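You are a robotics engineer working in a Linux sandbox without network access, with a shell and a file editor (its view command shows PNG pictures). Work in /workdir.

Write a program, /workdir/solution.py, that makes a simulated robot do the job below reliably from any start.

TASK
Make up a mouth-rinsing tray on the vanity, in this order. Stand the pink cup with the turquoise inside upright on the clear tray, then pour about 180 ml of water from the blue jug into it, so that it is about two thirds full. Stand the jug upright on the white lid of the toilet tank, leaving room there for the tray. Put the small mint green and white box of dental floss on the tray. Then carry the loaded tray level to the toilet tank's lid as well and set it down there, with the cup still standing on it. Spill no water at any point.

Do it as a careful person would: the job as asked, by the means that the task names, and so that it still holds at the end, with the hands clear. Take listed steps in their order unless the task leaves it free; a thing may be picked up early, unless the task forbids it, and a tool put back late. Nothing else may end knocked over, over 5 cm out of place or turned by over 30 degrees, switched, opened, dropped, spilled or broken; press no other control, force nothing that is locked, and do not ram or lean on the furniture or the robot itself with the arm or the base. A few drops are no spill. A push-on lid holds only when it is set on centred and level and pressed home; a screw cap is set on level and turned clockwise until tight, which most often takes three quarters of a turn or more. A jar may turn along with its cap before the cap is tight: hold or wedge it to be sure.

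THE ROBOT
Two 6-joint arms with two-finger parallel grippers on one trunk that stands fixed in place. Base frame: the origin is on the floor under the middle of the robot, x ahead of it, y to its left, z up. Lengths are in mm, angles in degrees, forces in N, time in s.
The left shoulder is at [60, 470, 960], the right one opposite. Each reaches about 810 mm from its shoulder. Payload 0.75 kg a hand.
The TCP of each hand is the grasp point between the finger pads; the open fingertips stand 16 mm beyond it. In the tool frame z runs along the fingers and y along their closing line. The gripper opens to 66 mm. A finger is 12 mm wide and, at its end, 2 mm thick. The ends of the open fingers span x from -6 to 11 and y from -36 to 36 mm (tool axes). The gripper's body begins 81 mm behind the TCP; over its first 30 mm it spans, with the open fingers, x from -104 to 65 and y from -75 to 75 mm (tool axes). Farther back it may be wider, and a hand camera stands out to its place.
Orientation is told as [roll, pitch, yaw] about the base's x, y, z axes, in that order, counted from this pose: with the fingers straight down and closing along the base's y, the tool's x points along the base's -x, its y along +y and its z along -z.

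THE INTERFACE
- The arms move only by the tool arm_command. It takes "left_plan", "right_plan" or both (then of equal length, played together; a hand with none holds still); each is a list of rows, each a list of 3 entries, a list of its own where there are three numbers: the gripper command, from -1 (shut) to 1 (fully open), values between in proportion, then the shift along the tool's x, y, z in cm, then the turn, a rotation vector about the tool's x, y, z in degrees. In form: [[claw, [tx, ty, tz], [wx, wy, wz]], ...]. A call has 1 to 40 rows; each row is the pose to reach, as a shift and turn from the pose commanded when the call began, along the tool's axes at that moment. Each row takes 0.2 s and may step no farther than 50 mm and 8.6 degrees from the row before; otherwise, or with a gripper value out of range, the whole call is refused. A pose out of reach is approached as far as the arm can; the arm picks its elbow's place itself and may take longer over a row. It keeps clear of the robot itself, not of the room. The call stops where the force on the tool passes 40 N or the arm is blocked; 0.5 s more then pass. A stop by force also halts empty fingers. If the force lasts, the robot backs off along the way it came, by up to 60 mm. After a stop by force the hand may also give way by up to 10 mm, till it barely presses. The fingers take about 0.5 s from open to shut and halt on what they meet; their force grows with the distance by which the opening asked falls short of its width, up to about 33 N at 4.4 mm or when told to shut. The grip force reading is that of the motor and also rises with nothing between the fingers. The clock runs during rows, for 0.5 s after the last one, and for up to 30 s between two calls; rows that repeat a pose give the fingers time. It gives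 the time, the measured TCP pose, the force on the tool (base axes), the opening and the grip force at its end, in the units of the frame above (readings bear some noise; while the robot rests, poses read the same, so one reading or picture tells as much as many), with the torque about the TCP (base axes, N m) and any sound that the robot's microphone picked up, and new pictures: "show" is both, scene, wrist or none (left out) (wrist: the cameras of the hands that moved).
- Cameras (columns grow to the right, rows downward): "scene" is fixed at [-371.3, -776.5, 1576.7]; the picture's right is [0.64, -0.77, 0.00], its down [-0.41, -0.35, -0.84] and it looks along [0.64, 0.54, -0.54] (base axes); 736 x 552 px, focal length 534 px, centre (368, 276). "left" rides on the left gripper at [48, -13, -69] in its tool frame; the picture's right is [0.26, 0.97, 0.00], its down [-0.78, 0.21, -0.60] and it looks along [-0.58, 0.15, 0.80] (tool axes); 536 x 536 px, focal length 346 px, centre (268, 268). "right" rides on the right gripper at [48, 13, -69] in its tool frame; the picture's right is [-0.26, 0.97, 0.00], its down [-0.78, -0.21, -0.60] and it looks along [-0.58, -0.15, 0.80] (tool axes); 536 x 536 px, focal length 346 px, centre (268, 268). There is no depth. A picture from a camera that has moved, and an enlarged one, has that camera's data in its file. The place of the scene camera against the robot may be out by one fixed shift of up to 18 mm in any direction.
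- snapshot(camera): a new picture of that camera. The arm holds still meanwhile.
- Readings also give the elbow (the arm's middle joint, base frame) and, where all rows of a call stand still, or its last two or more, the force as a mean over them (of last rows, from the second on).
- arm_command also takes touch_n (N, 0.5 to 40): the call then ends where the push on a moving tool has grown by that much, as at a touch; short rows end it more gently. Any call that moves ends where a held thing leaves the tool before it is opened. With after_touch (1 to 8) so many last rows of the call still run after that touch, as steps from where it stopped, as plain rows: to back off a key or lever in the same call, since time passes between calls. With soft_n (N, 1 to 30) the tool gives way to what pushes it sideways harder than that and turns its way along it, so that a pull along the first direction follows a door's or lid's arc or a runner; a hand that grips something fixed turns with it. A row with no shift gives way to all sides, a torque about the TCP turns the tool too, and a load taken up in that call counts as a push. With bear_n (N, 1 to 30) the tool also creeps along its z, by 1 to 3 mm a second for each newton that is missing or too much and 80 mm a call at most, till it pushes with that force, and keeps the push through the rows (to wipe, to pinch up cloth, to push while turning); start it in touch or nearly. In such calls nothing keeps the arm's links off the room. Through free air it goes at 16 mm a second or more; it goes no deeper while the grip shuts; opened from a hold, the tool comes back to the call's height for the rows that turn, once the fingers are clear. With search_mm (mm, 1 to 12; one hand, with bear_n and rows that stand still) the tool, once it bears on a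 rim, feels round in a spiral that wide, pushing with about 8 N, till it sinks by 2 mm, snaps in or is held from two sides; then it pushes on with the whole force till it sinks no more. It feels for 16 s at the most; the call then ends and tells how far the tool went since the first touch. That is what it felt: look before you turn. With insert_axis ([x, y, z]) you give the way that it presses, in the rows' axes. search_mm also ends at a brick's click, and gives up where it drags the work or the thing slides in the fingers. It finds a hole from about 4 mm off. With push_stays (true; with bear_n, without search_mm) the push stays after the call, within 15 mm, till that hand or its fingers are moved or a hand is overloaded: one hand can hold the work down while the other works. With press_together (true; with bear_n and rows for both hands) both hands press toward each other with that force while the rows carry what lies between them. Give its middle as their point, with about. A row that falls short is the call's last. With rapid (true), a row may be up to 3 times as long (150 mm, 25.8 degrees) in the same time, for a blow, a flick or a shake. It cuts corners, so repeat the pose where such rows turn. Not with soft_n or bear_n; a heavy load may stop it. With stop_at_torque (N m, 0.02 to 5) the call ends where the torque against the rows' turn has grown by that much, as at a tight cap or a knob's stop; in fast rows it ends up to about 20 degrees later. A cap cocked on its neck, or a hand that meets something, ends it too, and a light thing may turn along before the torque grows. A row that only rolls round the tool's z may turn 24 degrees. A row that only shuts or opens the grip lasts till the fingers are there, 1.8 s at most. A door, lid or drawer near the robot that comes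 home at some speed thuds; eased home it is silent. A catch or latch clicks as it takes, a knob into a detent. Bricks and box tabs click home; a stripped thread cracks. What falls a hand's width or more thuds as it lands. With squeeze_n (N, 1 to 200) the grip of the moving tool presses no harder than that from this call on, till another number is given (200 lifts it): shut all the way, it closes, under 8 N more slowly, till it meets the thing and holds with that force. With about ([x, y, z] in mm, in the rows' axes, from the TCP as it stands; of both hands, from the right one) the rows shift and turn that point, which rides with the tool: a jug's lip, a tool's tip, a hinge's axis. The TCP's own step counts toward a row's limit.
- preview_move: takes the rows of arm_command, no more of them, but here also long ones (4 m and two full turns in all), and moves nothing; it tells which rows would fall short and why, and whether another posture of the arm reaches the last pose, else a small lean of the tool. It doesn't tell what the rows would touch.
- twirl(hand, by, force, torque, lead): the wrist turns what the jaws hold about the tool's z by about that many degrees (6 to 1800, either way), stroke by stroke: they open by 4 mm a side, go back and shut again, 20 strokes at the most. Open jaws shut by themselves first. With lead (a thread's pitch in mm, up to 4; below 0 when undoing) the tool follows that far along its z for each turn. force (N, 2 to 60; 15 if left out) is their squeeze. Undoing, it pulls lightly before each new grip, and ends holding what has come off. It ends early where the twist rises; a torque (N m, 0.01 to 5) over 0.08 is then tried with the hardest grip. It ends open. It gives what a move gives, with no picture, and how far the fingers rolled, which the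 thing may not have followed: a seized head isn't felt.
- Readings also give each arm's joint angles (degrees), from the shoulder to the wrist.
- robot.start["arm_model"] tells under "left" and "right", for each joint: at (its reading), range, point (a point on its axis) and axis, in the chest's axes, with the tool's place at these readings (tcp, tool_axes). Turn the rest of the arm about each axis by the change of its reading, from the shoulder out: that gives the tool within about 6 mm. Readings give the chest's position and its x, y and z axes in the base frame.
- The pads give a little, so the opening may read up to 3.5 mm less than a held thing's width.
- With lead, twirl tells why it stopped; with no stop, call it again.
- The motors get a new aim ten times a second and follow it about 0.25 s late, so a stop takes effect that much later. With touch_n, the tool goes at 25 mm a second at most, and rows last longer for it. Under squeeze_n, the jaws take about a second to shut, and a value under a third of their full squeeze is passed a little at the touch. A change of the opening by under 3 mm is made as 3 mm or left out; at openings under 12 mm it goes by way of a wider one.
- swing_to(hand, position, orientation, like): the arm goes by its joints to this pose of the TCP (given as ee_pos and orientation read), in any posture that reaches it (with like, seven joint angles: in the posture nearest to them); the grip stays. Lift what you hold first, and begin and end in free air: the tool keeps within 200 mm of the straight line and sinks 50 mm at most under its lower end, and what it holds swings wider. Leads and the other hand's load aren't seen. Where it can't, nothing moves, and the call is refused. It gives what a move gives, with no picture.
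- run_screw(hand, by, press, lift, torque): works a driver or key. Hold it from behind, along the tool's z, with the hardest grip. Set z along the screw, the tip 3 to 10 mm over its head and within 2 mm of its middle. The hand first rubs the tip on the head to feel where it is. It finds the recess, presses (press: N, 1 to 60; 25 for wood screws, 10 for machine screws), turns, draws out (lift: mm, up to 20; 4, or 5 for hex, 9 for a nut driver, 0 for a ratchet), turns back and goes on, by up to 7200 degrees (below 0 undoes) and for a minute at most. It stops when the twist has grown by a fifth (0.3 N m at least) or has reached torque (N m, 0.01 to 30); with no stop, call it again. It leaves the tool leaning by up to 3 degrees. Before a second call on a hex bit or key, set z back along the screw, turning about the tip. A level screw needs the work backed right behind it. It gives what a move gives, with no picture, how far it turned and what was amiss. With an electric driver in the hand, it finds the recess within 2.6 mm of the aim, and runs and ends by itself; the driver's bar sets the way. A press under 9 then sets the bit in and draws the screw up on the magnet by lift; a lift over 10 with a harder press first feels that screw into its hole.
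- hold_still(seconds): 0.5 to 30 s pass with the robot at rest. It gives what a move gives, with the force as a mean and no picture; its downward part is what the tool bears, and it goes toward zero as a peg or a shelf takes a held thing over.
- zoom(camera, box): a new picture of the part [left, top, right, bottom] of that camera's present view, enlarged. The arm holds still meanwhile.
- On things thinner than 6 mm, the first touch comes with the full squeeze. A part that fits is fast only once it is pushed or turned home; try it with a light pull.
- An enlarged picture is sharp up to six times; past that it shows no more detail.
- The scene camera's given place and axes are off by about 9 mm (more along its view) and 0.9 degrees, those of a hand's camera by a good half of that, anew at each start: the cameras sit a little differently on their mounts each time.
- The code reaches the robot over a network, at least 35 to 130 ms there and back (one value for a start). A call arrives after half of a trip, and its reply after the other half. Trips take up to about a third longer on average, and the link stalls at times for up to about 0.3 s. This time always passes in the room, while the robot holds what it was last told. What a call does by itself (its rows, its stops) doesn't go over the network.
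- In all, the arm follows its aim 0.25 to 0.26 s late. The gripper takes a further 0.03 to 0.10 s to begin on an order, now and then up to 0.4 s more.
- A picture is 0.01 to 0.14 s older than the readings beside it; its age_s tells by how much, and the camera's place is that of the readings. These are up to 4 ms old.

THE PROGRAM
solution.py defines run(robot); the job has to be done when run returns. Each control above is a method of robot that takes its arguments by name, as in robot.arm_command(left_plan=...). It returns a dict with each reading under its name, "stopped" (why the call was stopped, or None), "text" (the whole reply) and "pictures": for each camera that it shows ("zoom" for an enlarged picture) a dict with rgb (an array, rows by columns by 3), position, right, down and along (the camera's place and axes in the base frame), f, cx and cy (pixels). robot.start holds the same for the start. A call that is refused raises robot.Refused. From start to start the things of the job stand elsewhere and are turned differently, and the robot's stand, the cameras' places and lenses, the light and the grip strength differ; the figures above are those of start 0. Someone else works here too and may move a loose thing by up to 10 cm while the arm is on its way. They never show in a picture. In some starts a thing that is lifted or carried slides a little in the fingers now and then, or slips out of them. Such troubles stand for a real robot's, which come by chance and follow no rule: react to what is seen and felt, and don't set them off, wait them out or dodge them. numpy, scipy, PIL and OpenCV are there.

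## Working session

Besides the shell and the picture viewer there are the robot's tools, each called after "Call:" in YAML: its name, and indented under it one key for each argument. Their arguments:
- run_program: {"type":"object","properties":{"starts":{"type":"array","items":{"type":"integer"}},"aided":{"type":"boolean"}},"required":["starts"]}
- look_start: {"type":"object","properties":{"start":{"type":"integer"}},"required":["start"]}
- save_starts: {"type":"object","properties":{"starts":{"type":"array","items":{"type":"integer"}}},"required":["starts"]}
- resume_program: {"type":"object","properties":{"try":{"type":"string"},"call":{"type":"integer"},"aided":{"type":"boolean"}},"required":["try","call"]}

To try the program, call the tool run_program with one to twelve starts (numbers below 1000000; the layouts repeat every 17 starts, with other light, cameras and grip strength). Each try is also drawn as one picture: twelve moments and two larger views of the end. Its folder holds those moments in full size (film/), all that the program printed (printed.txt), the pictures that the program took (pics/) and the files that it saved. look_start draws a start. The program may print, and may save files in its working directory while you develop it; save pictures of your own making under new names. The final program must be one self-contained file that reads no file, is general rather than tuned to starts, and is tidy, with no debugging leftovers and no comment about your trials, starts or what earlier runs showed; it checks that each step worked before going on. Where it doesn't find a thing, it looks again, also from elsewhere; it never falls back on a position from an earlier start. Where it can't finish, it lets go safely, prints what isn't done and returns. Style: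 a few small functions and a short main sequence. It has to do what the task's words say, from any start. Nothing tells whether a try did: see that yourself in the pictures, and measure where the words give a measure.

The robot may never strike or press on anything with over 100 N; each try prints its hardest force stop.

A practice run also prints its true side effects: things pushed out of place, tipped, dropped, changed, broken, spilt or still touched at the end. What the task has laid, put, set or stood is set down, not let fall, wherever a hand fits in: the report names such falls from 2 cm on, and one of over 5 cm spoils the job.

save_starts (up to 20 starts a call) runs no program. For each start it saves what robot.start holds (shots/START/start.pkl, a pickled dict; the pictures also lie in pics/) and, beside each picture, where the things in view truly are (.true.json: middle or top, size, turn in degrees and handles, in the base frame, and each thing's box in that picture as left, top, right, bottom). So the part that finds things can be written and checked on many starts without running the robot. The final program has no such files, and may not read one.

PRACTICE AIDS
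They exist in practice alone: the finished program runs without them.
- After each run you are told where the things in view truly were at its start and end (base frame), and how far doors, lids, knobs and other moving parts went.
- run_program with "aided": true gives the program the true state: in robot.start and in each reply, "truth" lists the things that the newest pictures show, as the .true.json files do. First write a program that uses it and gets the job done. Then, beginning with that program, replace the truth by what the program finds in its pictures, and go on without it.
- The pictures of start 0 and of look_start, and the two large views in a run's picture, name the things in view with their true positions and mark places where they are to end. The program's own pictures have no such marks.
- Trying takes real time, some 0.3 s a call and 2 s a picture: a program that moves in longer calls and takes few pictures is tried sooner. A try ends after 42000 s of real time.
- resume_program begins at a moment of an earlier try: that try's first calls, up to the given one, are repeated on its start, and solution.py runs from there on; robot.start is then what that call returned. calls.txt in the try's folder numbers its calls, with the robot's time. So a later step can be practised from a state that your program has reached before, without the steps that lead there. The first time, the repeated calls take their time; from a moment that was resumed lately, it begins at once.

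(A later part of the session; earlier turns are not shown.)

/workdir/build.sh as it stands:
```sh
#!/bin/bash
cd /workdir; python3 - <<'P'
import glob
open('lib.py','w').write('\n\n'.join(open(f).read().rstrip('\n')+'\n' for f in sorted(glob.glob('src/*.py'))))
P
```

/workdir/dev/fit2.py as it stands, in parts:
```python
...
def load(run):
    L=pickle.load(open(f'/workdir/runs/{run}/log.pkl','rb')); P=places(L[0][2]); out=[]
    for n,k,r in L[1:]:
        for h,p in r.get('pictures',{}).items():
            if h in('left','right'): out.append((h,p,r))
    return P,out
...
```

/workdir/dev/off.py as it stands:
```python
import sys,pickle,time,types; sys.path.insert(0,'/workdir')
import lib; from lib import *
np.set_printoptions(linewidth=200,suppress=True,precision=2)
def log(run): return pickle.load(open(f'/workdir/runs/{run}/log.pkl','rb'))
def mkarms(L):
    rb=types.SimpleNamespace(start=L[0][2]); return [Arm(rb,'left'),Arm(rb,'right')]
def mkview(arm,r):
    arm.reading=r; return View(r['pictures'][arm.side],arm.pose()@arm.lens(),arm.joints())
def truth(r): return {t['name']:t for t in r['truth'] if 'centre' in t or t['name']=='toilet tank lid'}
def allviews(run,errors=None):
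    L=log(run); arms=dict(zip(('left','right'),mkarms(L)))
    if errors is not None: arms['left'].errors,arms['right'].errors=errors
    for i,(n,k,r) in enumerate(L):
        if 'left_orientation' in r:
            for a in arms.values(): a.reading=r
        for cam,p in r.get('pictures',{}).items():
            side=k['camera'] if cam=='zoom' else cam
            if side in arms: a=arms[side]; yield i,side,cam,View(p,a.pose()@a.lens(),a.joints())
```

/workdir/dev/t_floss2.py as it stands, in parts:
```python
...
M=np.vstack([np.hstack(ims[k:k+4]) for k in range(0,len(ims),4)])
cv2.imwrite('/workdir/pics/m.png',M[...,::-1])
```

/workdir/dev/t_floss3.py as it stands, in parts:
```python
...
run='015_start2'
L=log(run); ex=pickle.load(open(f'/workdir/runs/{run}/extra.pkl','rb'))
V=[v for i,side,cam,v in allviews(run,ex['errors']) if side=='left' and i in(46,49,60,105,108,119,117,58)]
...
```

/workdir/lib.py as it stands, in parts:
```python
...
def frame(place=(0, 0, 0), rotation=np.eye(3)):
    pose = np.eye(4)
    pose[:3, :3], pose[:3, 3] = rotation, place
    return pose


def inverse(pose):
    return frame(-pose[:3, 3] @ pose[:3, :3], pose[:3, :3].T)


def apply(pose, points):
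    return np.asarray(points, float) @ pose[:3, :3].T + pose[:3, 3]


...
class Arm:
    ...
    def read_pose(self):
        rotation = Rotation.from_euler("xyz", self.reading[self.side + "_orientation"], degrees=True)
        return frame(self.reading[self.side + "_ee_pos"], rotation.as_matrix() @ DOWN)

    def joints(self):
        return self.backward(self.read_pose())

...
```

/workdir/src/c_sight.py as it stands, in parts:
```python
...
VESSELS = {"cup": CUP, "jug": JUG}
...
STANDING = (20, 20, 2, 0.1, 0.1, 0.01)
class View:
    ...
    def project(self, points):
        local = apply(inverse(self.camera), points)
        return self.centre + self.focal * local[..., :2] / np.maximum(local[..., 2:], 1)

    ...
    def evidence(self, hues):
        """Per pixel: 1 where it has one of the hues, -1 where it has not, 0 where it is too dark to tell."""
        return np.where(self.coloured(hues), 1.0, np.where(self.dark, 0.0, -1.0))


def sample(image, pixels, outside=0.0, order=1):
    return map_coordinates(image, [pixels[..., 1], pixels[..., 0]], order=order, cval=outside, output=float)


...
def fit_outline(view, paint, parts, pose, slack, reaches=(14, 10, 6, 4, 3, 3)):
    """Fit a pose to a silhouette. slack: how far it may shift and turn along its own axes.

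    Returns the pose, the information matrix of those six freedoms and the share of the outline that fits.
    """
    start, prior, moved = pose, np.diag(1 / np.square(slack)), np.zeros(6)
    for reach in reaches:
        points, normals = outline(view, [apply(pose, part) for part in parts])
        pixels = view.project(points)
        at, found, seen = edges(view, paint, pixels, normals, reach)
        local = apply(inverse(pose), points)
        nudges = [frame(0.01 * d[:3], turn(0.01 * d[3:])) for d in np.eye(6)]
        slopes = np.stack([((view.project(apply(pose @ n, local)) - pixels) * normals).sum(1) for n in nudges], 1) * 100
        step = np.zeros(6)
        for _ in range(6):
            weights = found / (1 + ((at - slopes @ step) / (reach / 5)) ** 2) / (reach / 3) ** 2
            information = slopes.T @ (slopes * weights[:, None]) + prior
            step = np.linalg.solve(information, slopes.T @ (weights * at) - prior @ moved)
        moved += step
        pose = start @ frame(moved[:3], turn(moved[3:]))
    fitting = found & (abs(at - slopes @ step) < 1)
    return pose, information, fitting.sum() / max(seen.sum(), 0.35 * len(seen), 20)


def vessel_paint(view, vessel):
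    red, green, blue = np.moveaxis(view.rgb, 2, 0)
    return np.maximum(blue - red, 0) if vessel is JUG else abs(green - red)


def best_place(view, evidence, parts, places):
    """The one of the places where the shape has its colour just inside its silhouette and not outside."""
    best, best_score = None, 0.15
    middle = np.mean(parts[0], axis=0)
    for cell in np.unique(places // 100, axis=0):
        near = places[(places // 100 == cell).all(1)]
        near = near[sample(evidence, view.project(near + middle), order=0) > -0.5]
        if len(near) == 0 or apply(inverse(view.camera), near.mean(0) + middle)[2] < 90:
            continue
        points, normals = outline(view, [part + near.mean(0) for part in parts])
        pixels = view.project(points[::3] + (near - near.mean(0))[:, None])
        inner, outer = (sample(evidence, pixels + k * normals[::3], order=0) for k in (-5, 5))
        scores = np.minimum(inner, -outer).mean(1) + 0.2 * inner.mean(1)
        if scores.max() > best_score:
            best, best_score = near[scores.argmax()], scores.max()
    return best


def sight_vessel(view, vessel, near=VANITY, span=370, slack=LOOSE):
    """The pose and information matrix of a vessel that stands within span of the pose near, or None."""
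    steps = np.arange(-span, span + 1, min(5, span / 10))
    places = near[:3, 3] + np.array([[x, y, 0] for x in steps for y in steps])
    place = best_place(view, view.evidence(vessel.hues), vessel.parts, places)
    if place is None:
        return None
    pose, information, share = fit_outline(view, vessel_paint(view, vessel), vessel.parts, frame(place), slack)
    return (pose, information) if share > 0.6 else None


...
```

Call:
run_program:
  starts: [15,12,20,7]
  aided: true

```text
start 15: the program crashed; ended at 385 s after 133 calls; force stops 2, the hardest at 40 N; side effects: bath jug is still touched; picture: runs/017_start15/film.png
truly, at the start (base frame, mm): rinsing cup middle [359.0, 142.0, 825.0], turned -86.0 degrees; clear tray top [380.0, 30.0, 783.0], turned 0.0 degrees; bath jug middle [567.0, 46.0, 843.0], turned -94.0 degrees; toilet tank lid top [726.0, -443.0, 720.0], turned -90.0 degrees; dental floss box middle [293.0, 311.0, 798.0], turned 27.0 degrees; clear tray middle [380.0, 30.0, 794.0], turned 0.0 degrees; floss box lid middle [293.0, 311.0, 822.0], turned to -0.0 degrees (shut 0.0, open 140.0)
truly, at the end (base frame, mm): rinsing cup middle [415.0, 34.0, 829.0], turned -72.0 degrees; clear tray top [380.0, 30.0, 783.0], turned 0.0 degrees; bath jug middle [565.0, 47.0, 854.0], turned -101.0 degrees; toilet tank lid top [726.0, -443.0, 720.0], turned -90.0 degrees; dental floss box middle [293.0, 311.0, 798.0], turned 27.0 degrees; clear tray middle [380.0, 30.0, 794.0], turned 0.0 degrees; nail remover bottle cap middle [706.0, 31.0, 906.0], turned -90.0 degrees; nail remover bottle middle [706.0, 31.0, 847.0], turned -90.0 degrees; tea tree oil bottle cap middle [720.0, -14.0, 924.0], turned -90.0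 degrees; face wash tube middle [713.0, 92.0, 869.0], turned -98.0 degrees; tea tree oil bottle middle [720.0, -14.0, 856.0], turned -90.0 degrees; argan oil bottle cap middle [716.0, -58.0, 941.0], turned -90.0 degrees; argan oil bottle middle [716.0, -58.0, 872.0], turned -90.0 degrees; serum bottle cap middle [737.0, 28.0, 947.0], turned -90.0 degrees; serum bottle middle [737.0, 28.0, 870.0], turned -90.0 degrees; toiletry basket middle [749.0, 21.0, 839.0], turned -88.0 degrees
truly, parts that move: floss box lid turns from 0 (shut) to 140 (open) degrees: -0 at the start, -0 to -0 on the way, -0 at the end; body mist can button slides from 0 (shut) to 3 (open) mm: -0 at the start, -0 to -0 on the way, -0 at the end; basin cold tap turns from 0 (shut) to 80 (open) degrees: 0 at the start, 0 to 0 on the way, 0 at the end; soap dispenser pump slides from 0 (shut) to 14 (open) mm: -0 at the start, -0 to -0 on the way, -0 at the end; basin stopper slides from 0 (shut) to 10 (open) mm: 0 at the start, 0 to 0 on the way, 0 at the end; pop-up drain rod slides from 0 (shut) to 30 (open) mm: -0 at the start, -0 to -0 on the way, -0 at the end; flush lever turns from 0 (shut) to 35 (open) degrees: -0 at the start, -0 to -0 on the way, -0 at the end
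STOP stopped in row 4 (left hand): the force on the tool passed its limit at 40 N (the readings are from after the stop); the commanded pose is now the measured one
STOP stopped in row 4 (left hand): the force on the tool passed its limit at 40 N (the readings are from after the stop); the commanded pose is now the measured one
[99 300s] Trouble: the left arm was stopped: stopped in row 4 (left hand): the force on the tool passed its limit at 40 N (the readings are from after the stop); the commanded pose is now the measured one
[100 302s] Trouble: the left arm was stopped: stopped in row 4 (left hand): the force on the tool passed its limit at 40 N (the readings are from after the stop); the commanded pose is now the measured one
[133 385s] Trouble: the jug is not to be seen
Traceback (most recent call last):
  File "solution.py", line 4, in run
    def run(robot): wrap.main(robot,limit=3)
                    ~~~~~~~~~^^^^^^^^^^^^^^^
  File "/workdir/dev/wrap.py", line 45, in main
    try: lib.run(rb)
         ~~~~~~~^^^^
  File "/workdir/runs/017_start15/lib.py", line 1322, in run
    if undone(room) and not attempt(robot, undone(room)[0][0], room):
                            ~~~~~~~^^^^^^^^^^^^^^^^^^^^^^^^^^^^^^^^^
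  File "/workdir/dev/wrap.py", line 37, in tried
    if fails[0]>=limit: raise SystemError('dev limit')
                        ^^^^^^^^^^^^^^^^^^^^^^^^^^^^^^
SystemError: dev limit

start 12: the program crashed; ended at 531 s after 170 calls; force stops 2, the hardest at 40 N; side effects: bath jug is still touched; bath jug does not stay where it was left; picture: runs/017_start12/film.png
truly, at the start (base frame, mm): rinsing cup middle [310.0, 140.0, 825.0], turned -90.0 degrees; clear tray top [333.0, 20.0, 783.0], turned -180.0 degrees; bath jug middle [550.0, 30.0, 843.0], turned 180.0 degrees; toilet tank lid top [726.0, -443.0, 720.0], turned -90.0 degrees; dental floss box middle [300.0, 325.0, 798.0], turned -62.0 degrees; clear tray middle [333.0, 20.0, 794.0], turned -180.0 degrees; floss box lid middle [300.0, 325.0, 822.0], turned to -0.0 degrees (shut 0.0, open 140.0); argan oil bottle cap middle [716.0, -58.0, 941.0], turned -90.0 degrees
truly, at the end (base frame, mm): rinsing cup middle [368.0, 23.0, 829.0], turned -74.0 degrees; clear tray top [333.0, 20.0, 783.0], turned -180.0 degrees; bath jug middle [552.0, 26.0, 852.0], turned 176.0 degrees; toilet tank lid top [726.0, -443.0, 720.0], turned -90.0 degrees; dental floss box middle [300.0, 325.0, 798.0], turned -62.0 degrees; clear tray middle [333.0, 20.0, 794.0], turned -180.0 degrees; nail remover bottle cap middle [706.0, 31.0, 906.0], turned -90.0 degrees; tea tree oil bottle cap middle [720.0, -14.0, 924.0], turned -90.0 degrees; argan oil bottle cap middle [716.0, -58.0, 941.0], turned -90.0 degrees; nail remover bottle middle [706.0, 31.0, 847.0], turned -90.0 degrees; argan oil bottle middle [716.0, -58.0, 872.0], turned -90.0 degrees; tea tree oil bottle middle [720.0, -14.0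, 856.0], turned -90.0 degrees; serum bottle cap middle [737.0, 29.0, 947.0], turned -90.0 degrees; serum bottle middle [737.0, 29.0, 870.0], turned -90.0 degrees; aloe gel bottle middle [752.0, -69.0, 880.0], turned -90.0 degrees; face wash tube middle [713.0, 92.0, 869.0], turned -98.0 degrees
truly, parts that move: floss box lid turns from 0 (shut) to 140 (open) degrees: -0 at the start, -0 to -0 on the way, -0 at the end; body mist can button slides from 0 (shut) to 3 (open) mm: -0 at the start, -0 to -0 on the way, -0 at the end; basin stopper slides from 0 (shut) to 10 (open) mm: 0 at the start, 0 to 0 on the way, 0 at the end; basin cold tap turns from 0 (shut) to 80 (open) degrees: 0 at the start, 0 to 0 on the way, 0 at the end; soap dispenser pump slides from 0 (shut) to 14 (open) mm: -0 at the start, -0 to -0 on the way, -0 at the end; pop-up drain rod slides from 0 (shut) to 30 (open) mm: -0 at the start, -0 to -0 on the way, -0 at the end; basin hot tap turns from 0 (shut) to 80 (open) degrees: 0 at the start, 0 to 0 on the way, 0 at the end; flush lever turns from 0 (shut) to 35 (open) degrees: -0 at the start, -0 to -0 on the way, -0 at the end
STOP stopped in row 4 (right hand): the force on the tool passed its limit at 40 N (the readings are from after the stop); the commanded pose is now the measured one
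STOP stopped in row 3 (right hand): the force on the tool passed its limit at 40 N (the readings are from after the stop); the commanded pose is now the measured one
[118 365s] Trouble: the jug is not where it was seen
[169 530s] Trouble: the right arm was stopped: stopped in row 4 (right hand): the force on the tool passed its limit at 40 N (the readings are from after the stop); the commanded pose is now the measured one
[170 531s] Trouble: the right arm was stopped: stopped in row 3 (right hand): the force on the tool passed its limit at 40 N (the readings are from after the stop); the commanded pose is now the measured one
Traceback (most recent call last):
  File "solution.py", line 4, in run
    def run(robot): wrap.main(robot,limit=3)
                    ~~~~~~~~~^^^^^^^^^^^^^^^
  File "/workdir/dev/wrap.py", line 45, in main
    try: lib.run(rb)
         ~~~~~~~^^^^
  File "/workdir/runs/017_start12/lib.py", line 1323, in run
    attempt(robot, recover, room)
    ~~~~~~~^^^^^^^^^^^^^^^^^^^^^^
  File "/workdir/dev/wrap.py", line 37, in tried
    if fails[0]>=limit: raise SystemError('dev limit')
                        ^^^^^^^^^^^^^^^^^^^^^^^^^^^^^^
SystemError: dev limit

start 20: the program crashed; ended at 740 s after 233 calls; force stops 0; side effects: none; picture: runs/017_start20/film.png
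truly, at the start (base frame, mm): rinsing cup middle [271.0, 178.0, 825.0], turned -5.0 degrees; clear tray top [296.0, -46.0, 783.0], turned -179.0 degrees; bath jug middle [500.0, -20.0, 843.0], turned 180.0 degrees; toilet tank lid top [676.0, -493.0, 720.0], turned -90.0 degrees; dental floss box middle [353.0, 105.0, 798.0], turned -122.0 degrees; clear tray middle [296.0, -46.0, 794.0], turned -179.0 degrees; floss box lid middle [353.0, 105.0, 822.0], turned to -0.0 degrees (shut 0.0, open 140.0); argan oil bottle cap middle [666.0, -108.0, 941.0], turned -90.0 degrees; tea tree oil bottle cap middle [670.0, -64.0, 924.0], turned -90.0 degrees; nail remover bottle cap middle [656.0, -19.0, 906.0], turned -90.0 degrees; aloe gel bottle cap middle [702.0, -119.0, 967.0], turned -90.0 degrees; argan oil bottle middle [666.0, -108.0, 872.0], turned -90.0 degrees; serum bottle cap middle [687.0, -22.0, 947.0], turned -90.0 degrees; face wash tube middle [663.0, 42.0, 869.0], turned -98.0 degrees; nail remover bottle middle [656.0, -19.0, 847.0], turned -90.0 degrees; body mist can cap middle [726.0, 55.0, 1011.0], turned -110.0 degrees
truly, at the end (base frame, mm): rinsing cup middle [331.0, -48.0, 829.0], turned 115.0 degrees; clear tray top [296.0, -46.0, 783.0], turned -179.0 degrees; bath jug middle [500.0, -20.0, 843.0], turned 180.0 degrees; toilet tank lid top [676.0, -493.0, 720.0], turned -90.0 degrees; dental floss box middle [353.0, 105.0, 798.0], turned -122.0 degrees; clear tray middle [296.0, -46.0, 794.0], turned -179.0 degrees; floss box lid middle [353.0, 105.0, 822.0], turned to -0.0 degrees (shut 0.0, open 140.0); nail remover bottle cap middle [656.0, -19.0, 906.0], turned -90.0 degrees; tea tree oil bottle cap middle [670.0, -64.0, 924.0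], turned -90.0 degrees; argan oil bottle cap middle [666.0, -108.0, 941.0], turned -90.0 degrees; serum bottle cap middle [687.0, -22.0, 947.0], turned -90.0 degrees; nail remover bottle middle [656.0, -19.0, 847.0], turned -90.0 degrees; face wash tube middle [663.0, 42.0, 869.0], turned -98.0 degrees; tea tree oil bottle middle [670.0, -64.0, 856.0], turned -90.0 degrees; argan oil bottle middle [666.0, -108.0, 872.0], turned -90.0 degrees; serum bottle middle [687.0, -22.0, 870.0], turned -90.0 degrees
truly, parts that move: floss box lid turns from 0 (shut) to 140 (open) degrees: -0 at the start, -0 to -0 on the way, -0 at the end; body mist can button slides from 0 (shut) to 3 (open) mm: -0 at the start, -0 to -0 on the way, -0 at the end; basin cold tap turns from 0 (shut) to 80 (open) degrees: 0 at the start, 0 to 0 on the way, 0 at the end; basin stopper slides from 0 (shut) to 10 (open) mm: 0 at the start, 0 to 0 on the way, 0 at the end; soap dispenser pump slides from 0 (shut) to 14 (open) mm: -0 at the start, -0 to -0 on the way, -0 at the end; pop-up drain rod slides from 0 (shut) to 30 (open) mm: -0 at the start, -0 to -0 on the way, -0 at the end; basin hot tap turns from 0 (shut) to 80 (open) degrees: 0 at the start, 0 to 0 on the way, 0 at the end; flush lever turns from 0 (shut) to 35 (open) degrees: -0 at the start, -0 to -0 on the way, -0 at the end
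[119 380s] Trouble: the jug is not where it was seen
[176 560s] Trouble: the jug is not where it was seen
[233 740s] Trouble: the jug is not where it was seen
Traceback (most recent call last):
  File "solution.py", line 4, in run
    def run(robot): wrap.main(robot,limit=3)
                    ~~~~~~~~~^^^^^^^^^^^^^^^
  File "/workdir/dev/wrap.py", line 45, in main
    try: lib.run(rb)
         ~~~~~~~^^^^
  File "/workdir/runs/017_start20/lib.py", line 1322, in run
    if undone(room) and not attempt(robot, undone(room)[0][0], room):
                            ~~~~~~~^^^^^^^^^^^^^^^^^^^^^^^^^^^^^^^^^
  File "/workdir/dev/wrap.py", line 37, in tried
    if fails[0]>=limit: raise SystemError('dev limit')
                        ^^^^^^^^^^^^^^^^^^^^^^^^^^^^^^
SystemError: dev limit

start 7: the program crashed; ended at 756 s after 238 calls; force stops 0; side effects: none; picture: runs/017_start7/film.png
truly, at the start (base frame, mm): rinsing cup middle [260.0, 140.0, 825.0], turned -90.0 degrees; clear tray top [330.0, 30.0, 783.0], turned 0.0 degrees; bath jug middle [500.0, 30.0, 843.0], turned 180.0 degrees; toilet tank lid top [676.0, -443.0, 720.0], turned -90.0 degrees; dental floss box middle [300.0, 210.0, 798.0], turned 177.0 degrees; clear tray middle [330.0, 30.0, 794.0], turned 0.0 degrees; floss box lid middle [300.0, 210.0, 822.0], turned to -0.0 degrees (shut 0.0, open 140.0); argan oil bottle cap middle [666.0, -58.0, 941.0], turned -90.0 degrees; aloe gel bottle cap middle [702.0, -69.0, 967.0], turned -90.0 degrees; tea tree oil bottle cap middle [670.0, -14.0, 924.0], turned -90.0 degrees; nail remover bottle cap middle [656.0, 31.0, 906.0], turned -90.0 degrees; argan oil bottle middle [666.0, -58.0, 872.0], turned -90.0 degrees; serum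 bottle cap middle [687.0, 29.0, 947.0], turned -90.0 degrees; face wash tube middle [663.0, 92.0, 869.0], turned -98.0 degrees; aloe gel bottle middle [702.0, -69.0, 880.0], turned -90.0 degrees; micellar water bottle cap middle [735.0, -44.0, 975.0], turned -90.0 degrees
truly, at the end (base frame, mm): rinsing cup middle [369.0, 35.0, 829.0], turned -150.0 degrees; clear tray top [330.0, 30.0, 783.0], turned 0.0 degrees; bath jug middle [500.0, 30.0, 843.0], turned 180.0 degrees; toilet tank lid top [676.0, -443.0, 720.0], turned -90.0 degrees; dental floss box middle [300.0, 210.0, 798.0], turned 177.0 degrees; clear tray middle [330.0, 30.0, 794.0], turned 0.0 degrees; floss box lid middle [300.0, 210.0, 822.0], turned to -0.0 degrees (shut 0.0, open 140.0); nail remover bottle cap middle [656.0, 31.0, 906.0], turned -90.0 degrees; tea tree oil bottle cap middle [670.0, -14.0, 924.0], turned -90.0 degrees; argan oil bottle cap middle [666.0, -58.0, 941.0], turned -90.0 degrees; serum bottle cap middle [687.0, 29.0, 947.0], turned -90.0 degrees; nail remover bottle middle [656.0, 31.0, 847.0], turned -90.0 degrees; face wash tube middle [663.0, 92.0, 869.0], turned -98.0 degrees; tea tree oil bottle middle [670.0, -14.0, 856.0], turned -90.0 degrees; argan oil bottle middle [666.0, -58.0, 872.0], turned -90.0 degrees; serum bottle middle [687.0, 29.0, 870.0], turned -90.0 degrees
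truly, parts that move: floss box lid turns from 0 (shut) to 140 (open) degrees: -0 at the start, -0 to -0 on the way, -0 at the end; body mist can button slides from 0 (shut) to 3 (open) mm: -0 at the start, -0 to -0 on the way, -0 at the end; basin cold tap turns from 0 (shut) to 80 (open) degrees: 0 at the start, 0 to 0 on the way, 0 at the end; soap dispenser pump slides from 0 (shut) to 14 (open) mm: -0 at the start, -0 to -0 on the way, -0 at the end; basin stopper slides from 0 (shut) to 10 (open) mm: 0 at the start, 0 to 0 on the way, 0 at the end; flush lever turns from 0 (shut) to 35 (open) degrees: -0 at the start, -0 to -0 on the way, -0 at the end
[118 371s] Trouble: the jug is not where it was seen
[178 564s] Trouble: the jug is not where it was seen
[238 756s] Trouble: the jug is not where it was seen
Traceback (most recent call last):
  File "solution.py", line 4, in run
    def run(robot): wrap.main(robot,limit=3)
                    ~~~~~~~~~^^^^^^^^^^^^^^^
  File "/workdir/dev/wrap.py", line 45, in main
    try: lib.run(rb)
         ~~~~~~~^^^^
  File "/workdir/runs/017_start7/lib.py", line 1322, in run
    if undone(room) and not attempt(robot, undone(room)[0][0], room):
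                            ~~~~~~~^^^^^^^^^^^^^^^^^^^^^^^^^^^^^^^^^
  File "/workdir/dev/wrap.py", line 37, in tried
    if fails[0]>=limit: raise SystemError('dev limit')
                        ^^^^^^^^^^^^^^^^^^^^^^^^^^^^^^
SystemError: dev limit
```

```bash
cd /workdir/runs; for s in 15 12; do echo == $s; grep -v -E "lower|score" 017_start$s/notes.txt | cut -c1-170 | head -48; done; grep -E "approach|STEP" 017_start7/notes.txt | head -20
```

```text
== 15
[0 0s] note tank [ 690. -480.  720.] 0 err [-36. -37.   0.] yaw 0 tilt None
[0 0s] STEP get_bearings real 0s
[2 0s] note cup [371.2 117.4 780. ] 0 err [ 12.2 -24.6   0. ] yaw 86 tilt 0
[2 0s] note jug [576.4  42.7 780. ] 0 err [  7.9 -24.3   0. ] yaw 94 tilt 0
[30 75s] misfit 1.6476635578823646
[30 75s] note cup [364.4 140.9 780. ] 0 err [ 5.4 -1.1  0. ] yaw 86 tilt 0
[30 75s] note jug [574.5  64.7 780. ] -98 err [ 6.1 -2.2  0. ] yaw -4 tilt 0
[30 75s] note floss [298.1 310.3 780. ] 28 err [ 5.1 -0.7  0. ] yaw 1 tilt 0
[30 75s] STEP look_around real 141s
[38 117s] note tank [ 727.  -449.4  720. ] 1 err [ 1.  -6.4  0. ] yaw 1 tilt None
[43 135s] note tray [385.   28.8 780. ] 0 err [ 5.  -1.2  0. ] yaw 0 tilt 0
[48 154s] note floss [297.8 310.3 780. ] 26 err [ 4.8 -0.7  0. ] yaw -1 tilt 0
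[48 154s] STEP stand_cup real 243s
[50 161s] approach cup 6.960963026248521 [0.  0.2 0. ]
[55 170s] width 3.2
[61 189s] note tray [385.8  28.4 780. ] 0 err [ 5.8 -1.6  0. ] yaw 0 tilt 0
[80 235s] note cup [419.8  33.2 780. ] 20 err [ 4.8 -0.8 -4. ] yaw -88 tilt 0
[80 235s] STEP fill_cup real 394s
[88 270s] note jug [573.2  64.7 780. ] -94 err [ 4.8 -2.2  0. ] yaw 0 tilt 0
[88 270s] level jug 59.0 0.15 0.012
[88 270s] level jug 59.75 0.15 0.031
[88 270s] level jug 58.5 0.149 0.012
[92 287s] approach jug 35.32865620299896 [0.1 0.1 0. ]
[97 296s] width 5.2
[99 300s] Trouble: the left arm was stopped: stopped in row 4 (left hand): the force on the tool passed its limit at 40 N (the readings are from after the stop); the comm
[99 300s] STEP recover real 492s
[100 302s] Trouble: the left arm was stopped: stopped in row 4 (left hand): the force on the tool passed its limit at 40 N (the readings are from after the stop); the com
[100 302s] STEP fill_cup real 494s
[124 364s] note jug [575.2  70.  780. ] 52 err [  6.2   2.4 -12. ] yaw 153 tilt 0
[133 385s] note jug [591.9  66.5 780. ] 34 err [ 22.9  -1.1 -11. ] yaw 135 tilt 0
[133 385s] Trouble: the jug is not to be seen
[133 385s] Traceback (most recent call last):
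  File "/workdir/dev/wrap.py", line 45, in main
    try: lib.run(rb)
         ~~~~~~~^^^^
  File "/workdir/runs/017_start15/lib.py", line 1322, in run
    if undone(room) and not attempt(robot, undone(room)[0][0], room):
                            ~~~~~~~^^^^^^^^^^^^^^^^^^^^^^^^^^^^^^^^^
  File "/workdir/dev/wrap.py", line 37, in tried
    if fails[0]>=limit: raise SystemError('dev limit')
                        ^^^^^^^^^^^^^^^^^^^^^^^^^^^^^^
SystemError: dev limit

== 12
[0 0s] note tank [ 690. -480.  720.] 0 err [-36. -37.   0.] yaw 0 tilt None
[0 0s] STEP get_bearings real 0s
[2 0s] note cup [336.6 168.3 780. ] 0 err [26.6 28.3  0. ] yaw 90 tilt 0
[2 0s] note jug [597.5  56.  780. ] 0 err [26.5 26.   0. ] yaw 180 tilt 0
[31 88s] misfit 1.942779973717104
[31 88s] note cup [319.9 135.  780. ] 0 err [ 9.9 -5.   0. ] yaw -90 tilt 0
[31 88s] note jug [580.   23.4 780. ] -180 err [ 9.  -6.6  0. ] yaw 0 tilt 0
[31 88s] note floss [311.2 320.1 780. ] -62 err [11.2 -4.9  0. ] yaw 0 tilt 0
[31 88s] STEP look_around real 157s
[39 129s] note tank [ 725.5 -453.1  720. ] -1 err [ -0.5 -10.1   0. ] yaw -1 tilt None
[44 147s] note tray [341.8  13.8 780. ] 0 err [ 8.8 -6.2  0. ] yaw 0 tilt 0
[50 169s] note floss [311.2 319.8 780. ] -62 err [11.2 -5.2  0. ] yaw 0 tilt 0
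[50 169s] STEP stand_cup real 264s
[52 176s] approach cup 6.960963026248521 [-0.4  0.7  0. ]
[56 185s] width 2.0
[62 203s] note tray [341.8  14.6 780. ] 0 err [ 8.8 -5.4  0. ] yaw 0 tilt 0
[81 249s] note cup [376.5  17.6 780. ] 20 err [ 8.5 -5.4 -4. ] yaw -86 tilt 0
[81 249s] STEP fill_cup real 406s
[89 280s] note jug [579.7  23.6 780. ] -180 err [ 8.7 -6.4  0. ] yaw 0 tilt 0
[89 280s] level jug 59.0 0.15 0.013
[89 280s] level jug 59.0 0.15 0.016
[89 280s] level jug 58.25 0.147 0.013
[91 284s] approach jug 45.23060544410416 None
[98 304s] note jug [580.2  23.8 780. ] -180 err [ 9.2 -6.2  0. ] yaw 0 tilt 0
[101 315s] approach jug 45.23060544410416 None
[108 335s] note jug [579.9  23.9 780. ] -180 err [ 8.9 -6.1  0. ] yaw 0 tilt 0
[111 346s] approach jug 45.23060544410416 None
[118 365s] note jug [579.7  24.2 780. ] -180 err [ 8.7 -5.8  0. ] yaw 0 tilt 0
[118 365s] Trouble: the jug is not where it was seen
[118 365s] STEP recover real 578s
[123 381s] note tray [343.   15.3 780. ] 0 err [10.  -4.7  0. ] yaw 0 tilt 0
[130 409s] note cup [376.4  17.8 780. ] 20 err [ 8.4 -5.2 -4. ] yaw -86 tilt 0
[135 426s] note floss [310.4 320.7 780. ] -62 err [10.4 -4.3  0. ] yaw 0 tilt 0
[143 455s] note jug [580.   23.3 780. ] -180 err [ 9.  -6.7  0. ] yaw 0 tilt 0
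[143 455s] STEP fill_cup real 696s
[150 472s] note jug [580.1  23.6 780. ] -180 err [ 9.1 -6.4  0. ] yaw 0 tilt 0
[150 472s] level jug 58.75 0.15 0.011
[150 472s] level jug 59.0 0.15 0.012
[150 472s] level jug 59.0 0.15 0.016
[153 487s] approach jug 45.23060544410416 None
[160 506s] note jug [580.   23.7 780. ] -180 err [ 9.  -6.3  0. ] yaw 0 tilt 0
[163 518s] approach jug 45.23060544410416 [-0.2 -0.4  0. ]
[167 526s] width 8.5
[169 530s] Trouble: the right arm was stopped: stopped in row 4 (right hand): the force on the tool passed its limit at 40 N (the readings are from after the stop); the c
[169 530s] STEP recover real 813s
[170 531s] Trouble: the right arm was stopped: stopped in row 3 (right hand): the force on the tool passed its limit at 40 N (the readings are from after the stop); the c
[170 531s] Traceback (most recent call last):
  File "/workdir/dev/wrap.py", line 45, in main
[0 0s] STEP get_bearings real 0s
[30 83s] STEP look_around real 154s
[50 166s] STEP stand_cup real 263s
[52 177s] approach cup 6.960963026248521 [-0.3  0.5  0. ]
[80 251s] STEP fill_cup real 418s
[91 291s] approach jug 40.27459405669657 None
[101 322s] approach jug 40.27459405669657 None
[111 352s] approach jug 40.27459405669657 None
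[118 371s] STEP recover real 598s
[142 456s] STEP fill_cup real 711s
[151 483s] approach jug 40.27459405669657 None
[161 514s] approach jug 40.27459405669657 None
[171 544s] approach jug 40.27459405669657 None
[178 564s] STEP recover real 879s
[202 649s] STEP fill_cup real 988s
[211 675s] approach jug 40.27459405669657 None
[221 706s] approach jug 40.27459405669657 None
[231 737s] approach jug 40.27459405669657 None
```

```bash
cd /workdir && cat > dev/t_force.py <<'E'
from off import *
run,side,a0,a1=sys.argv[1],sys.argv[2],int(sys.argv[3]),int(sys.argv[4])
L=log(run); a=mkarms(L)[side=='right']
np.set_printoptions(precision=1)
for i in range(a0,min(a1+1,len(L))):
    n,k,r=L[i]
    if n!='arm_command' or side+'_plan' not in k: continue
    a.reading=r; P=k[side+'_plan']
    print(i,len(P),'q',a.joints(),'p',a.read_pose()[:3,3],'F',np.array(r[side+'_ft_force']),'T',np.array(r[side+'_torque']),'w',r[side+'_width'],'STOP' if r['stopped'] else '')
E
cat > dev/t_app.py <<'E'
from off import *
ims=[]
for run,i0 in (('017_start7',91),('017_start12',91),('017_start12',163),('017_start20',91),('017_start20',92),('017_start15',92)):
    ex=pickle.load(open(f'/workdir/runs/{run}/extra.pkl','rb'))
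    for i,side,cam,v in allviews(run,ex['errors']):
        if i==i0:
            im=v.rgb.clip(0,255).astype(np.uint8).copy(); cv2.putText(im,f'{run} {i}',(10,30),0,.8,(255,0,0),2); ims.append(im)
        if i>i0: break
while len(ims)%3: ims.append(0*ims[0])
M=np.vstack([np.hstack(ims[k:k+3]) for k in range(0,len(ims),3)])
cv2.imwrite('/workdir/pics/m.png',cv2.resize(M[...,::-1],None,fx=.8,fy=.8,interpolation=cv2.INTER_AREA))
E
cd dev; python3 t_force.py 017_start15 left 91 101; python3 t_force.py 017_start12 right 162 170;  python3 t_force.py 016_start2 right 89 130; python3 t_app.py
```

```text
91 24 q [ 48.5  35.   66.5 -19.6  47.5  19.7] p [507.4  38.  947.9] F [-13.7  15.7  -1.7] T [0.2 0.3 0.1] w 65.8 
93 5 q [ 48.7  35.2  66.2 -19.9  47.5  20. ] p [507.8  36.3 949. ] F [-13.2  15.8  -1.2] T [-0.1  0.  -0. ] w 31.8 
94 8 q [ 47.6  43.6  58.1 -19.2  46.8  18.7] p [534.   22.6 912.3] F [-16.5  18.    0.6] T [0.3 0.1 0.1] w 31.8 
95 7 q [ 47.   47.5  55.2 -19.1  45.6  18.1] p [545.   17.9 890.1] F [-17.8  18.5   0.6] T [0.3 0.1 0.1] w 31.8 
96 1 q [ 47.   47.5  55.1 -19.1  45.6  18.1] p [545.3  17.7 891.1] F [-17.6  19.2   0.1] T [0.1 0.  0. ] w 31.8 
97 5 q [ 46.9  47.9  54.2 -18.5  46.   17.9] p [546.3  16.9 890.8] F [-14.8  16.1   0.5] T [-0.2 -0.1 -0.1] w 5.2 
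98 10 q [ 46.9  47.3  50.4 -16.8  52.   16.1] p [544.4  19.2 913.2] F [ -0.6  -0.7 -14.6] T [-0.4 -0.2 -0.1] w 5.2 
99 30 q [ 46.9  47.1  50.8 -16.4  52.2  14.8] p [542.2  19.8 911.4] F [-4.9  5.  -2.5] T [0.1 0.3 0.1] w 5.2 STOP
100 6 q [ 47.1  47.1  51.9 -16.8  51.7  14.9] p [539.4  20.2 905.7] F [-18.6  18.7  -7.5] T [-0.3 -0.2 -0.1] w 5.2 STOP
162 7 q [  44.4   38.2   65.9  -22.3   37.6 -138.2] p [556.3 -48.  936.9] F [-13.5 -13.3   1.3] T [-0.1  0.2 -0.1] w 66.0 
164 5 q [  44.4   38.2   65.9  -22.1   37.2 -138.7] p [557.1 -47.4 937.7] F [-6.5 -5.1  1.7] T [-0.3  0.2 -0.2] w 32.0 
165 8 q [  43.3   47.1   56.3  -20.7   37.4 -140.9] p [585.1 -34.6 903.8] F [-19.1 -18.1  -0.8] T [ 0.2 -0.2  0.1] w 32.0 
166 7 q [  42.8   53.2   48.   -19.7   39.7 -142.8] p [601.2 -26.7 886. ] F [-21.9 -19.8   0. ] T [ 0.2 -0.2  0.1] w 32.0 
167 5 q [  42.7   53.2   47.8  -18.8   39.6 -144. ] p [601.6 -26.4 886.7] F [-16.8 -15.2   1.2] T [ 0.  -0.   0.1] w 8.5 
168 10 q [  42.6   53.    44.4  -16.7   45.1 -147.1] p [599.7 -29.  901.8] F [  6.6   5.3 -13.8] T [ 0.  -0.3  0.1] w 6.8 
169 19 q [  42.6   52.5   44.3  -15.8   46.4 -147.6] p [596.9 -30.6 904.4] F [-24.  -21.7  -5.1] T [-0.1 -0.3  0. ] w 6.8 STOP
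170 8 q [  42.6   52.6   45.2  -16.2   45.6 -147.6] p [596.5 -30.8 899.5] F [-7.5 -6.6 -1.6] T [-0.  -0.3  0. ] w 6.6 STOP
89 7 q [  43.9   30.3   70.5  -11.6   55.7 -148.9] p [499.7 -93.1 952.3] F [-15.1 -12.1  -3.1] T [ 0. -0. -0.] w 65.9 
91 5 q [  43.8   30.3   70.5  -11.4   55.6 -149. ] p [499.9 -92.9 952.5] F [-12.  -10.8  -2.2] T [ 0.1 -0.1  0. ] w 32.0 
92 8 q [  43.1   36.4   67.7  -10.7   52.1 -149.9] p [517.4 -82.7 912.4] F [-16.7 -14.6  -0.9] T [-0.2  0.3 -0.1] w 32.0 
93 7 q [  42.6   40.3   65.   -10.7   50.8 -150.2] p [528.9 -77.7 890.5] F [-17.7 -15.1  -0.4] T [-0.2  0.2 -0.1] w 32.0 
94 1 q [  42.6   40.1   65.6  -10.7   49.7 -150.1] p [529.2 -76.4 890. ] F [19.3 18.4 -0.9] T [-0.3  0.2 -0.1] w 32.0 
95 1 q [  42.7   39.9   65.7  -10.7   50.1 -150.1] p [528.2 -77.2 891.3] F [19.4 16.  -3.2] T [ 0.3 -0.2  0. ] w 32.0 
96 5 q [  42.8   39.8   65.7  -10.8   50.5 -150.1] p [526.9 -77.5 891.9] F [9.2 7.1 0.7] T [ 0.1 -0.3  0.1] w 4.3 
97 10 q [  42.9   38.7   62.4  -10.3   56.2 -151.1] p [525.  -79.2 917.5] F [ -2.7  -2.4 -13.4] T [-0.1 -0.3  0.1] w 4.3 
98 17 q [  46.6    6.   109.1  -17.6   42.6 -135.6] p [ 392.7 -177.5  945.5] F [13.3 13.3 -5.3] T [-0.3  0.1 -0. ] w 4.3 
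101 1 q [  46.6    5.7  109.9  -17.8   42.1 -135.3] p [ 390.9 -179.1  943.5] F [14.2 13.6 -4.5] T [-0.5  0.2 -0.1] w 4.3 
103 17 q [  65.    15.9   96.4  -45.1   69.4 -117.4] p [ 362.9 -133.8  969. ] F [ -7.1 -16.9  -5.6] T [0.1 0.1 0.2] w 4.3 
105 10 q [  70.2   22.2   89.6  -52.9   80.5 -116.1] p [ 355.2 -115.   980.8] F [ -6.4 -18.6  -6.5] T [0.2 0.3 0.1] w 4.0 
107 9 q [  72.1   29.    81.2  -56.1   91.  -120.3] p [ 352.6 -104.6  986. ] F [ -5.5 -20.5  -5.6] T [0.2 0.2 0.2] w 4.0 
109 4 q [  73.1   28.4   83.4  -58.5   91.  -118.7] p [ 348.8 -106.4  988.1] F [ 6.8 21.8 -6.9] T [-0.   0.2 -0.1] w 4.0 
111 1 q [  73.1   28.4   84.6  -58.6   90.6 -118.3] p [ 348.  -109.1  983.3] F [ 5.9 20.3 -6. ] T [-0.2  0.1 -0.3] w 4.0 
112 1 q [  73.    28.3   85.3  -58.6   89.9 -117.6] p [ 348.7 -110.   979.8] F [ 5.6 21.7 -5.6] T [-0.2  0.  -0.2] w 4.0 
113 1 q [  72.9   28.3   85.1  -58.5   90.1 -117.7] p [ 349.  -110.6  980.6] F [ -1.3  -3.1 -13.5] T [ 0.2 -0.   0.3] w 4.0 
114 1 q [  72.9   28.3   84.6  -58.5   90.3 -117.9] p [ 349.2 -109.2  983. ] F [  0.3  -0.8 -11.8] T [0.1 0.  0.1] w 4.0 
115 1 q [  72.9   28.3   84.6  -58.5   90.3 -118. ] p [ 349.2 -109.1  983.2] F [ 2.9 12.9 -7.5] T [-0.2 -0.  -0.2] w 4.0 
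116 1 q [  72.9   28.2   84.6  -58.5   90.2 -118. ] p [ 349.2 -109.2  983.4] F [ 3.9 11.6 -7.5] T [0.2 0.1 0.3] w 4.0 
117 18 q [  70.9   24.3   87.1  -54.1   85.1 -117.7] p [ 353.5 -115.8  984.4] F [ 6.6 20.7 -3.8] T [-0.3 -0.  -0.1] w 3.6 
118 21 q [  49.2    7.1  107.8  -24.7   47.7 -131.4] p [ 390.6 -181.3  945.9] F [10.8 14.4 -2.3] T [-0.5  0.1 -0.1] w 3.6 
121 40 q [ -14.3   33.5   65.7  -21.2   65.  -129.9] p [ 594.4 -673.9  948.8] F [-24.3   6.7  -6.2] T [-0.1 -0.   0.1] w 3.6 
122 1 q [ -14.5   33.9   65.   -21.2   65.2 -129.9] p [ 595.9 -676.2  948.9] F [-24.9   7.2  -6.9] T [-0.2 -0.1  0.1] w 3.6 
123 16 q [ -14.4   39.7   72.1  -25.3   53.6 -123.5] p [ 597.6 -679.1  861.8] F [ 4.7 -2.3  3.1] T [ 0.   0.4 -0.1] w 3.6 
124 6 q [ -14.1   40.8   73.8  -26.7   51.1 -122. ] p [ 595.9 -677.1  844.1] F [ 5.  -1.4  4.3] T [ 0.   0.4 -0.1] w 3.6 
125 4 q [ -14.2   41.7   74.   -26.4   49.9 -122. ] p [ 597.6 -675.7  834.8] F [ 5.5 -1.4  4.1] T [ 0.   0.4 -0.1] w 3.6 
126 3 q [ -14.1   41.7   74.   -26.6   49.6 -121.8] p [ 598.2 -675.9  834.6] F [1.6 0.4 7.1] T [ 0.3  0.6 -0.1] w 3.6 
127 3 q [ -14.1   41.7   74.1  -26.8   49.1 -121.6] p [ 599.3 -676.1  834.4] F [ 1.6 -0.1 10.3] T [ 0.6  0.7 -0. ] w 3.6 
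128 1 q [ -14.1   41.7   74.1  -26.8   49.1 -121.8] p [ 599.4 -676.1  834.5] F [-2.1  0.8 -1.1] T [0.2 0.1 0.2] w 3.6 
129 5 q [ -14.1   41.8   74.   -26.    49.2 -122.1] p [ 599.9 -674.6  834.2] F [-1.4  0.9 -1.8] T [-0.1  0.1 -0. ] w 31.7 
130 10 q [ -11.8   32.9   77.   -25.3   55.2 -122.2] p [ 586.3 -651.3  898.6] F [21.6 -4.8 -2.7] T [-0.1 -0.3  0.1] w 31.7 
```

View /workdir/pics/m.png

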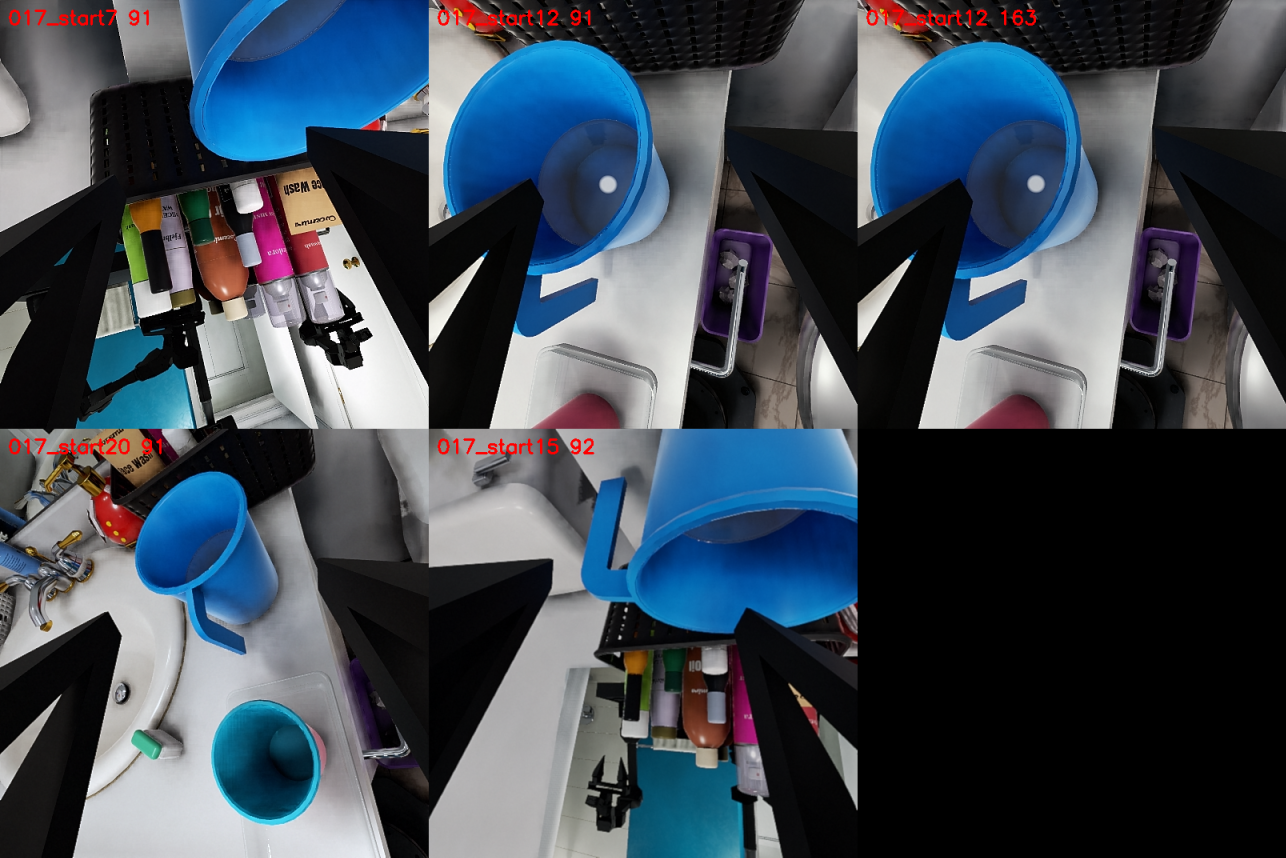

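```bash
cd /workdir && cat > dev/ed.py <<'E'
def sub(f,a,b,n=1):
    f='/workdir/src/'+f if '/' not in f else f
    s=open(f).read(); assert s.count(a)>=1,(f,a); assert n==0 or s.count(a)==1,('many',a); open(f,'w').write(s.replace(a,b))
E
cd dev && python3 - <<'E'
from ed import sub
sub('c_sight.py','''    middle = np.mean(parts[0], axis=0)
    for cell''','''    mouth = parts[-1][::9] * [0.8, 0.8, 1]
    for cell''')
sub('c_sight.py','''        near = near[sample(evidence, view.project(near + middle), order=0) > -0.5]
        if len(near) == 0 or apply(inverse(view.camera), near.mean(0) + middle)[2] < 90:''','''        near = near[sample(evidence, view.project(near[:, None] + mouth), order=0).mean(1) > 0]
        if len(near) == 0 or apply(inverse(view.camera), near.mean(0) + mouth.mean(0))[2] < 90:''')
sub('c_sight.py','''    place = best_place(view, view.evidence(vessel.hues), vessel.parts, places)
    if place is None:
        return None
    pose, information, share = fit_outline(view, vessel_paint(view, vessel), vessel.parts, frame(place), slack)
    return (pose, information) if share > 0.6 else None
''','''    for place in (best_place(view, view.evidence(vessel.hues), vessel.parts, places), near[:3, 3]):
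        if place is not None:
            pose, information, share = fit_outline(view, vessel_paint(view, vessel), vessel.parts, frame(place), slack)
            if share > 0.6:
                return pose, information
    return None
''')
sub('c_sight.py','max(seen.sum(), 0.35 * len(seen), 20)','max(seen.sum(), np.clip(0.35 * len(seen), 20, 80))')
E
../build.sh; cat > t_app2.py <<'E'
from off import *
import re
for run in ('017_start7','017_start12','017_start20','017_start15','016_start2'):
    ex=pickle.load(open(f'/workdir/runs/{run}/extra.pkl','rb')); N=open(f'/workdir/runs/{run}/notes.txt').read().splitlines(); at={}; want={}
    for l in N:
        if m:=re.match(r'\[(\d+) \S+ note (\w+) \[([^\]]*)\]',l): at[m[2]]=np.array(m[3].split(),float)
        if m:=re.match(r'\[(\d+) \S+ approach (jug|cup)',l): want[int(m[1])]=(m[2],at[m[2]])
    for i,side,cam,v in allviews(run,ex['errors']):
        if i in want and i<170:
            n,p=want[i]; K=VESSELS[n]; t=time.time(); f=sight_vessel(v,K,frame(p),20,STANDING); t=time.time()-t
            d=fit_outline(v,vessel_paint(v,K),K.parts,frame(p),STANDING)
            print(run,i,n,None if f is None else f[0][:3,3]-p,'direct',d[0][:3,3]-p,round(d[2],2),'sd',np.sqrt(np.diag(np.linalg.inv(d[1])))[:3],f'{t:.2f}s', 'moved', [ (None if (g:=sight_vessel(v,K,frame(p+s),20,STANDING)) is None else (g[0][:2,3]-p[:2]).round(0).tolist()) for s in (np.array([8,0,0]),np.array([-30,-30,0]),np.array([0,60,0]))])
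E
python3 t_app2.py
```

```text
017_start7 52 cup [-0.31  0.53  0.46] direct [-0.31  0.53  0.46] 0.95 sd [0.14 0.12 0.18] 0.02s moved [[-0.0, 1.0], None, None]
017_start7 91 jug None direct [-1.03  0.06  2.35] 0.57 sd [1.04 0.32 0.32] 0.03s moved [None, None, None]
017_start7 101 jug [-1.18 -0.33  2.23] direct [-1.4  -0.38  2.27] 0.56 sd [1.19 0.34 0.31] 0.02s moved [[-1.0, -0.0], None, None]
017_start7 111 jug [-0.89  0.02  2.63] direct [-1.02  0.    2.66] 0.6 sd [0.92 0.29 0.27] 0.02s moved [[-1.0, 0.0], None, None]
017_start7 151 jug None direct [-0.15  0.58  2.99] 0.59 sd [1.16 0.31 0.28] 0.03s moved [[-1.0, 1.0], None, None]
017_start7 161 jug None direct [-0.11 -0.1   2.04] 0.54 sd [1.35 0.35 0.35] 0.03s moved [[-0.0, -0.0], None, None]
017_start12 52 cup [-0.39  0.72  0.34] direct [-0.39  0.72  0.34] 0.82 sd [0.13 0.15 0.21] 0.01s moved [[-0.0, 1.0], None, None]
017_start12 91 jug [ 0.04 -0.64  0.66] direct [ 0.04 -0.64  0.66] 0.94 sd [0.13 0.16 0.1 ] 0.02s moved [[0.0, -1.0], None, None]
017_start12 101 jug [-0.52 -0.43  0.93] direct [-0.52 -0.43  0.93] 0.95 sd [0.13 0.16 0.1 ] 0.02s moved [[-1.0, -0.0], None, None]
017_start12 111 jug [-0.2  -0.31  0.99] direct [-0.2  -0.31  0.99] 0.93 sd [0.13 0.15 0.09] 0.02s moved [[-0.0, -0.0], None, None]
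017_start12 153 jug [-0.38 -0.44  0.54] direct [-0.38 -0.44  0.54] 0.94 sd [0.13 0.15 0.1 ] 0.02s moved [[-0.0, -0.0], None, None]
017_start12 163 jug [-0.21 -0.35  0.6 ] direct [-0.21 -0.35  0.6 ] 0.91 sd [0.13 0.16 0.1 ] 0.02s moved [[-0.0, -0.0], None, None]
017_start20 52 cup [0.09 0.55 0.48] direct [0.09 0.55 0.48] 0.79 sd [0.16 0.14 0.23] 0.01s moved [[0.0, 1.0], None, None]
017_start20 94 jug [ 0.6  -0.34  0.51] direct [ 0.6  -0.34  0.51] 0.64 sd [0.74 0.16 0.27] 0.02s moved [[0.0, -0.0], None, None]
017_start20 103 jug [ 0.79 -0.24  0.59] direct [ 0.78 -0.24  0.59] 0.64 sd [0.73 0.16 0.26] 0.02s moved [[1.0, -0.0], None, None]
017_start20 112 jug [ 0.48 -0.43  0.68] direct [ 0.48 -0.43  0.68] 0.66 sd [0.72 0.15 0.24] 0.02s moved [[0.0, -0.0], None, None]
017_start20 151 jug None direct [0.99 0.15 0.42] 0.6 sd [0.87 0.15 0.29] 0.04s moved [[1.0, 0.0], None, None]
017_start20 160 jug [ 0.12 -0.15  0.23] direct [ 0.11 -0.15  0.23] 0.65 sd [0.78 0.16 0.25] 0.02s moved [[0.0, -0.0], None, None]
017_start20 169 jug None direct [ 0.26 -0.28  0.76] 0.56 sd [0.94 0.16 0.3 ] 0.04s moved [None, None, None]
017_start15 50 cup [0.02 0.22 0.43] direct [0.02 0.22 0.43] 0.96 sd [0.11 0.13 0.15] 0.01s moved [[0.0, 0.0], None, None]
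017_start15 92 jug [0.13 0.13 0.43] direct [0.12 0.12 0.37] 0.67 sd [0.19 0.13 0.17] 0.02s moved [[0.0, 0.0], None, None]
016_start2 50 cup [-0.28  0.49  0.69] direct [-0.28  0.49  0.69] 0.79 sd [0.12 0.14 0.17] 0.01s moved [[-0.0, 0.0], None, None]
016_start2 90 jug [0.9  0.26 1.27] direct [0.9  0.26 1.27] 0.89 sd [0.17 0.15 0.11] 0.02s moved [[1.0, 0.0], None, None]
```

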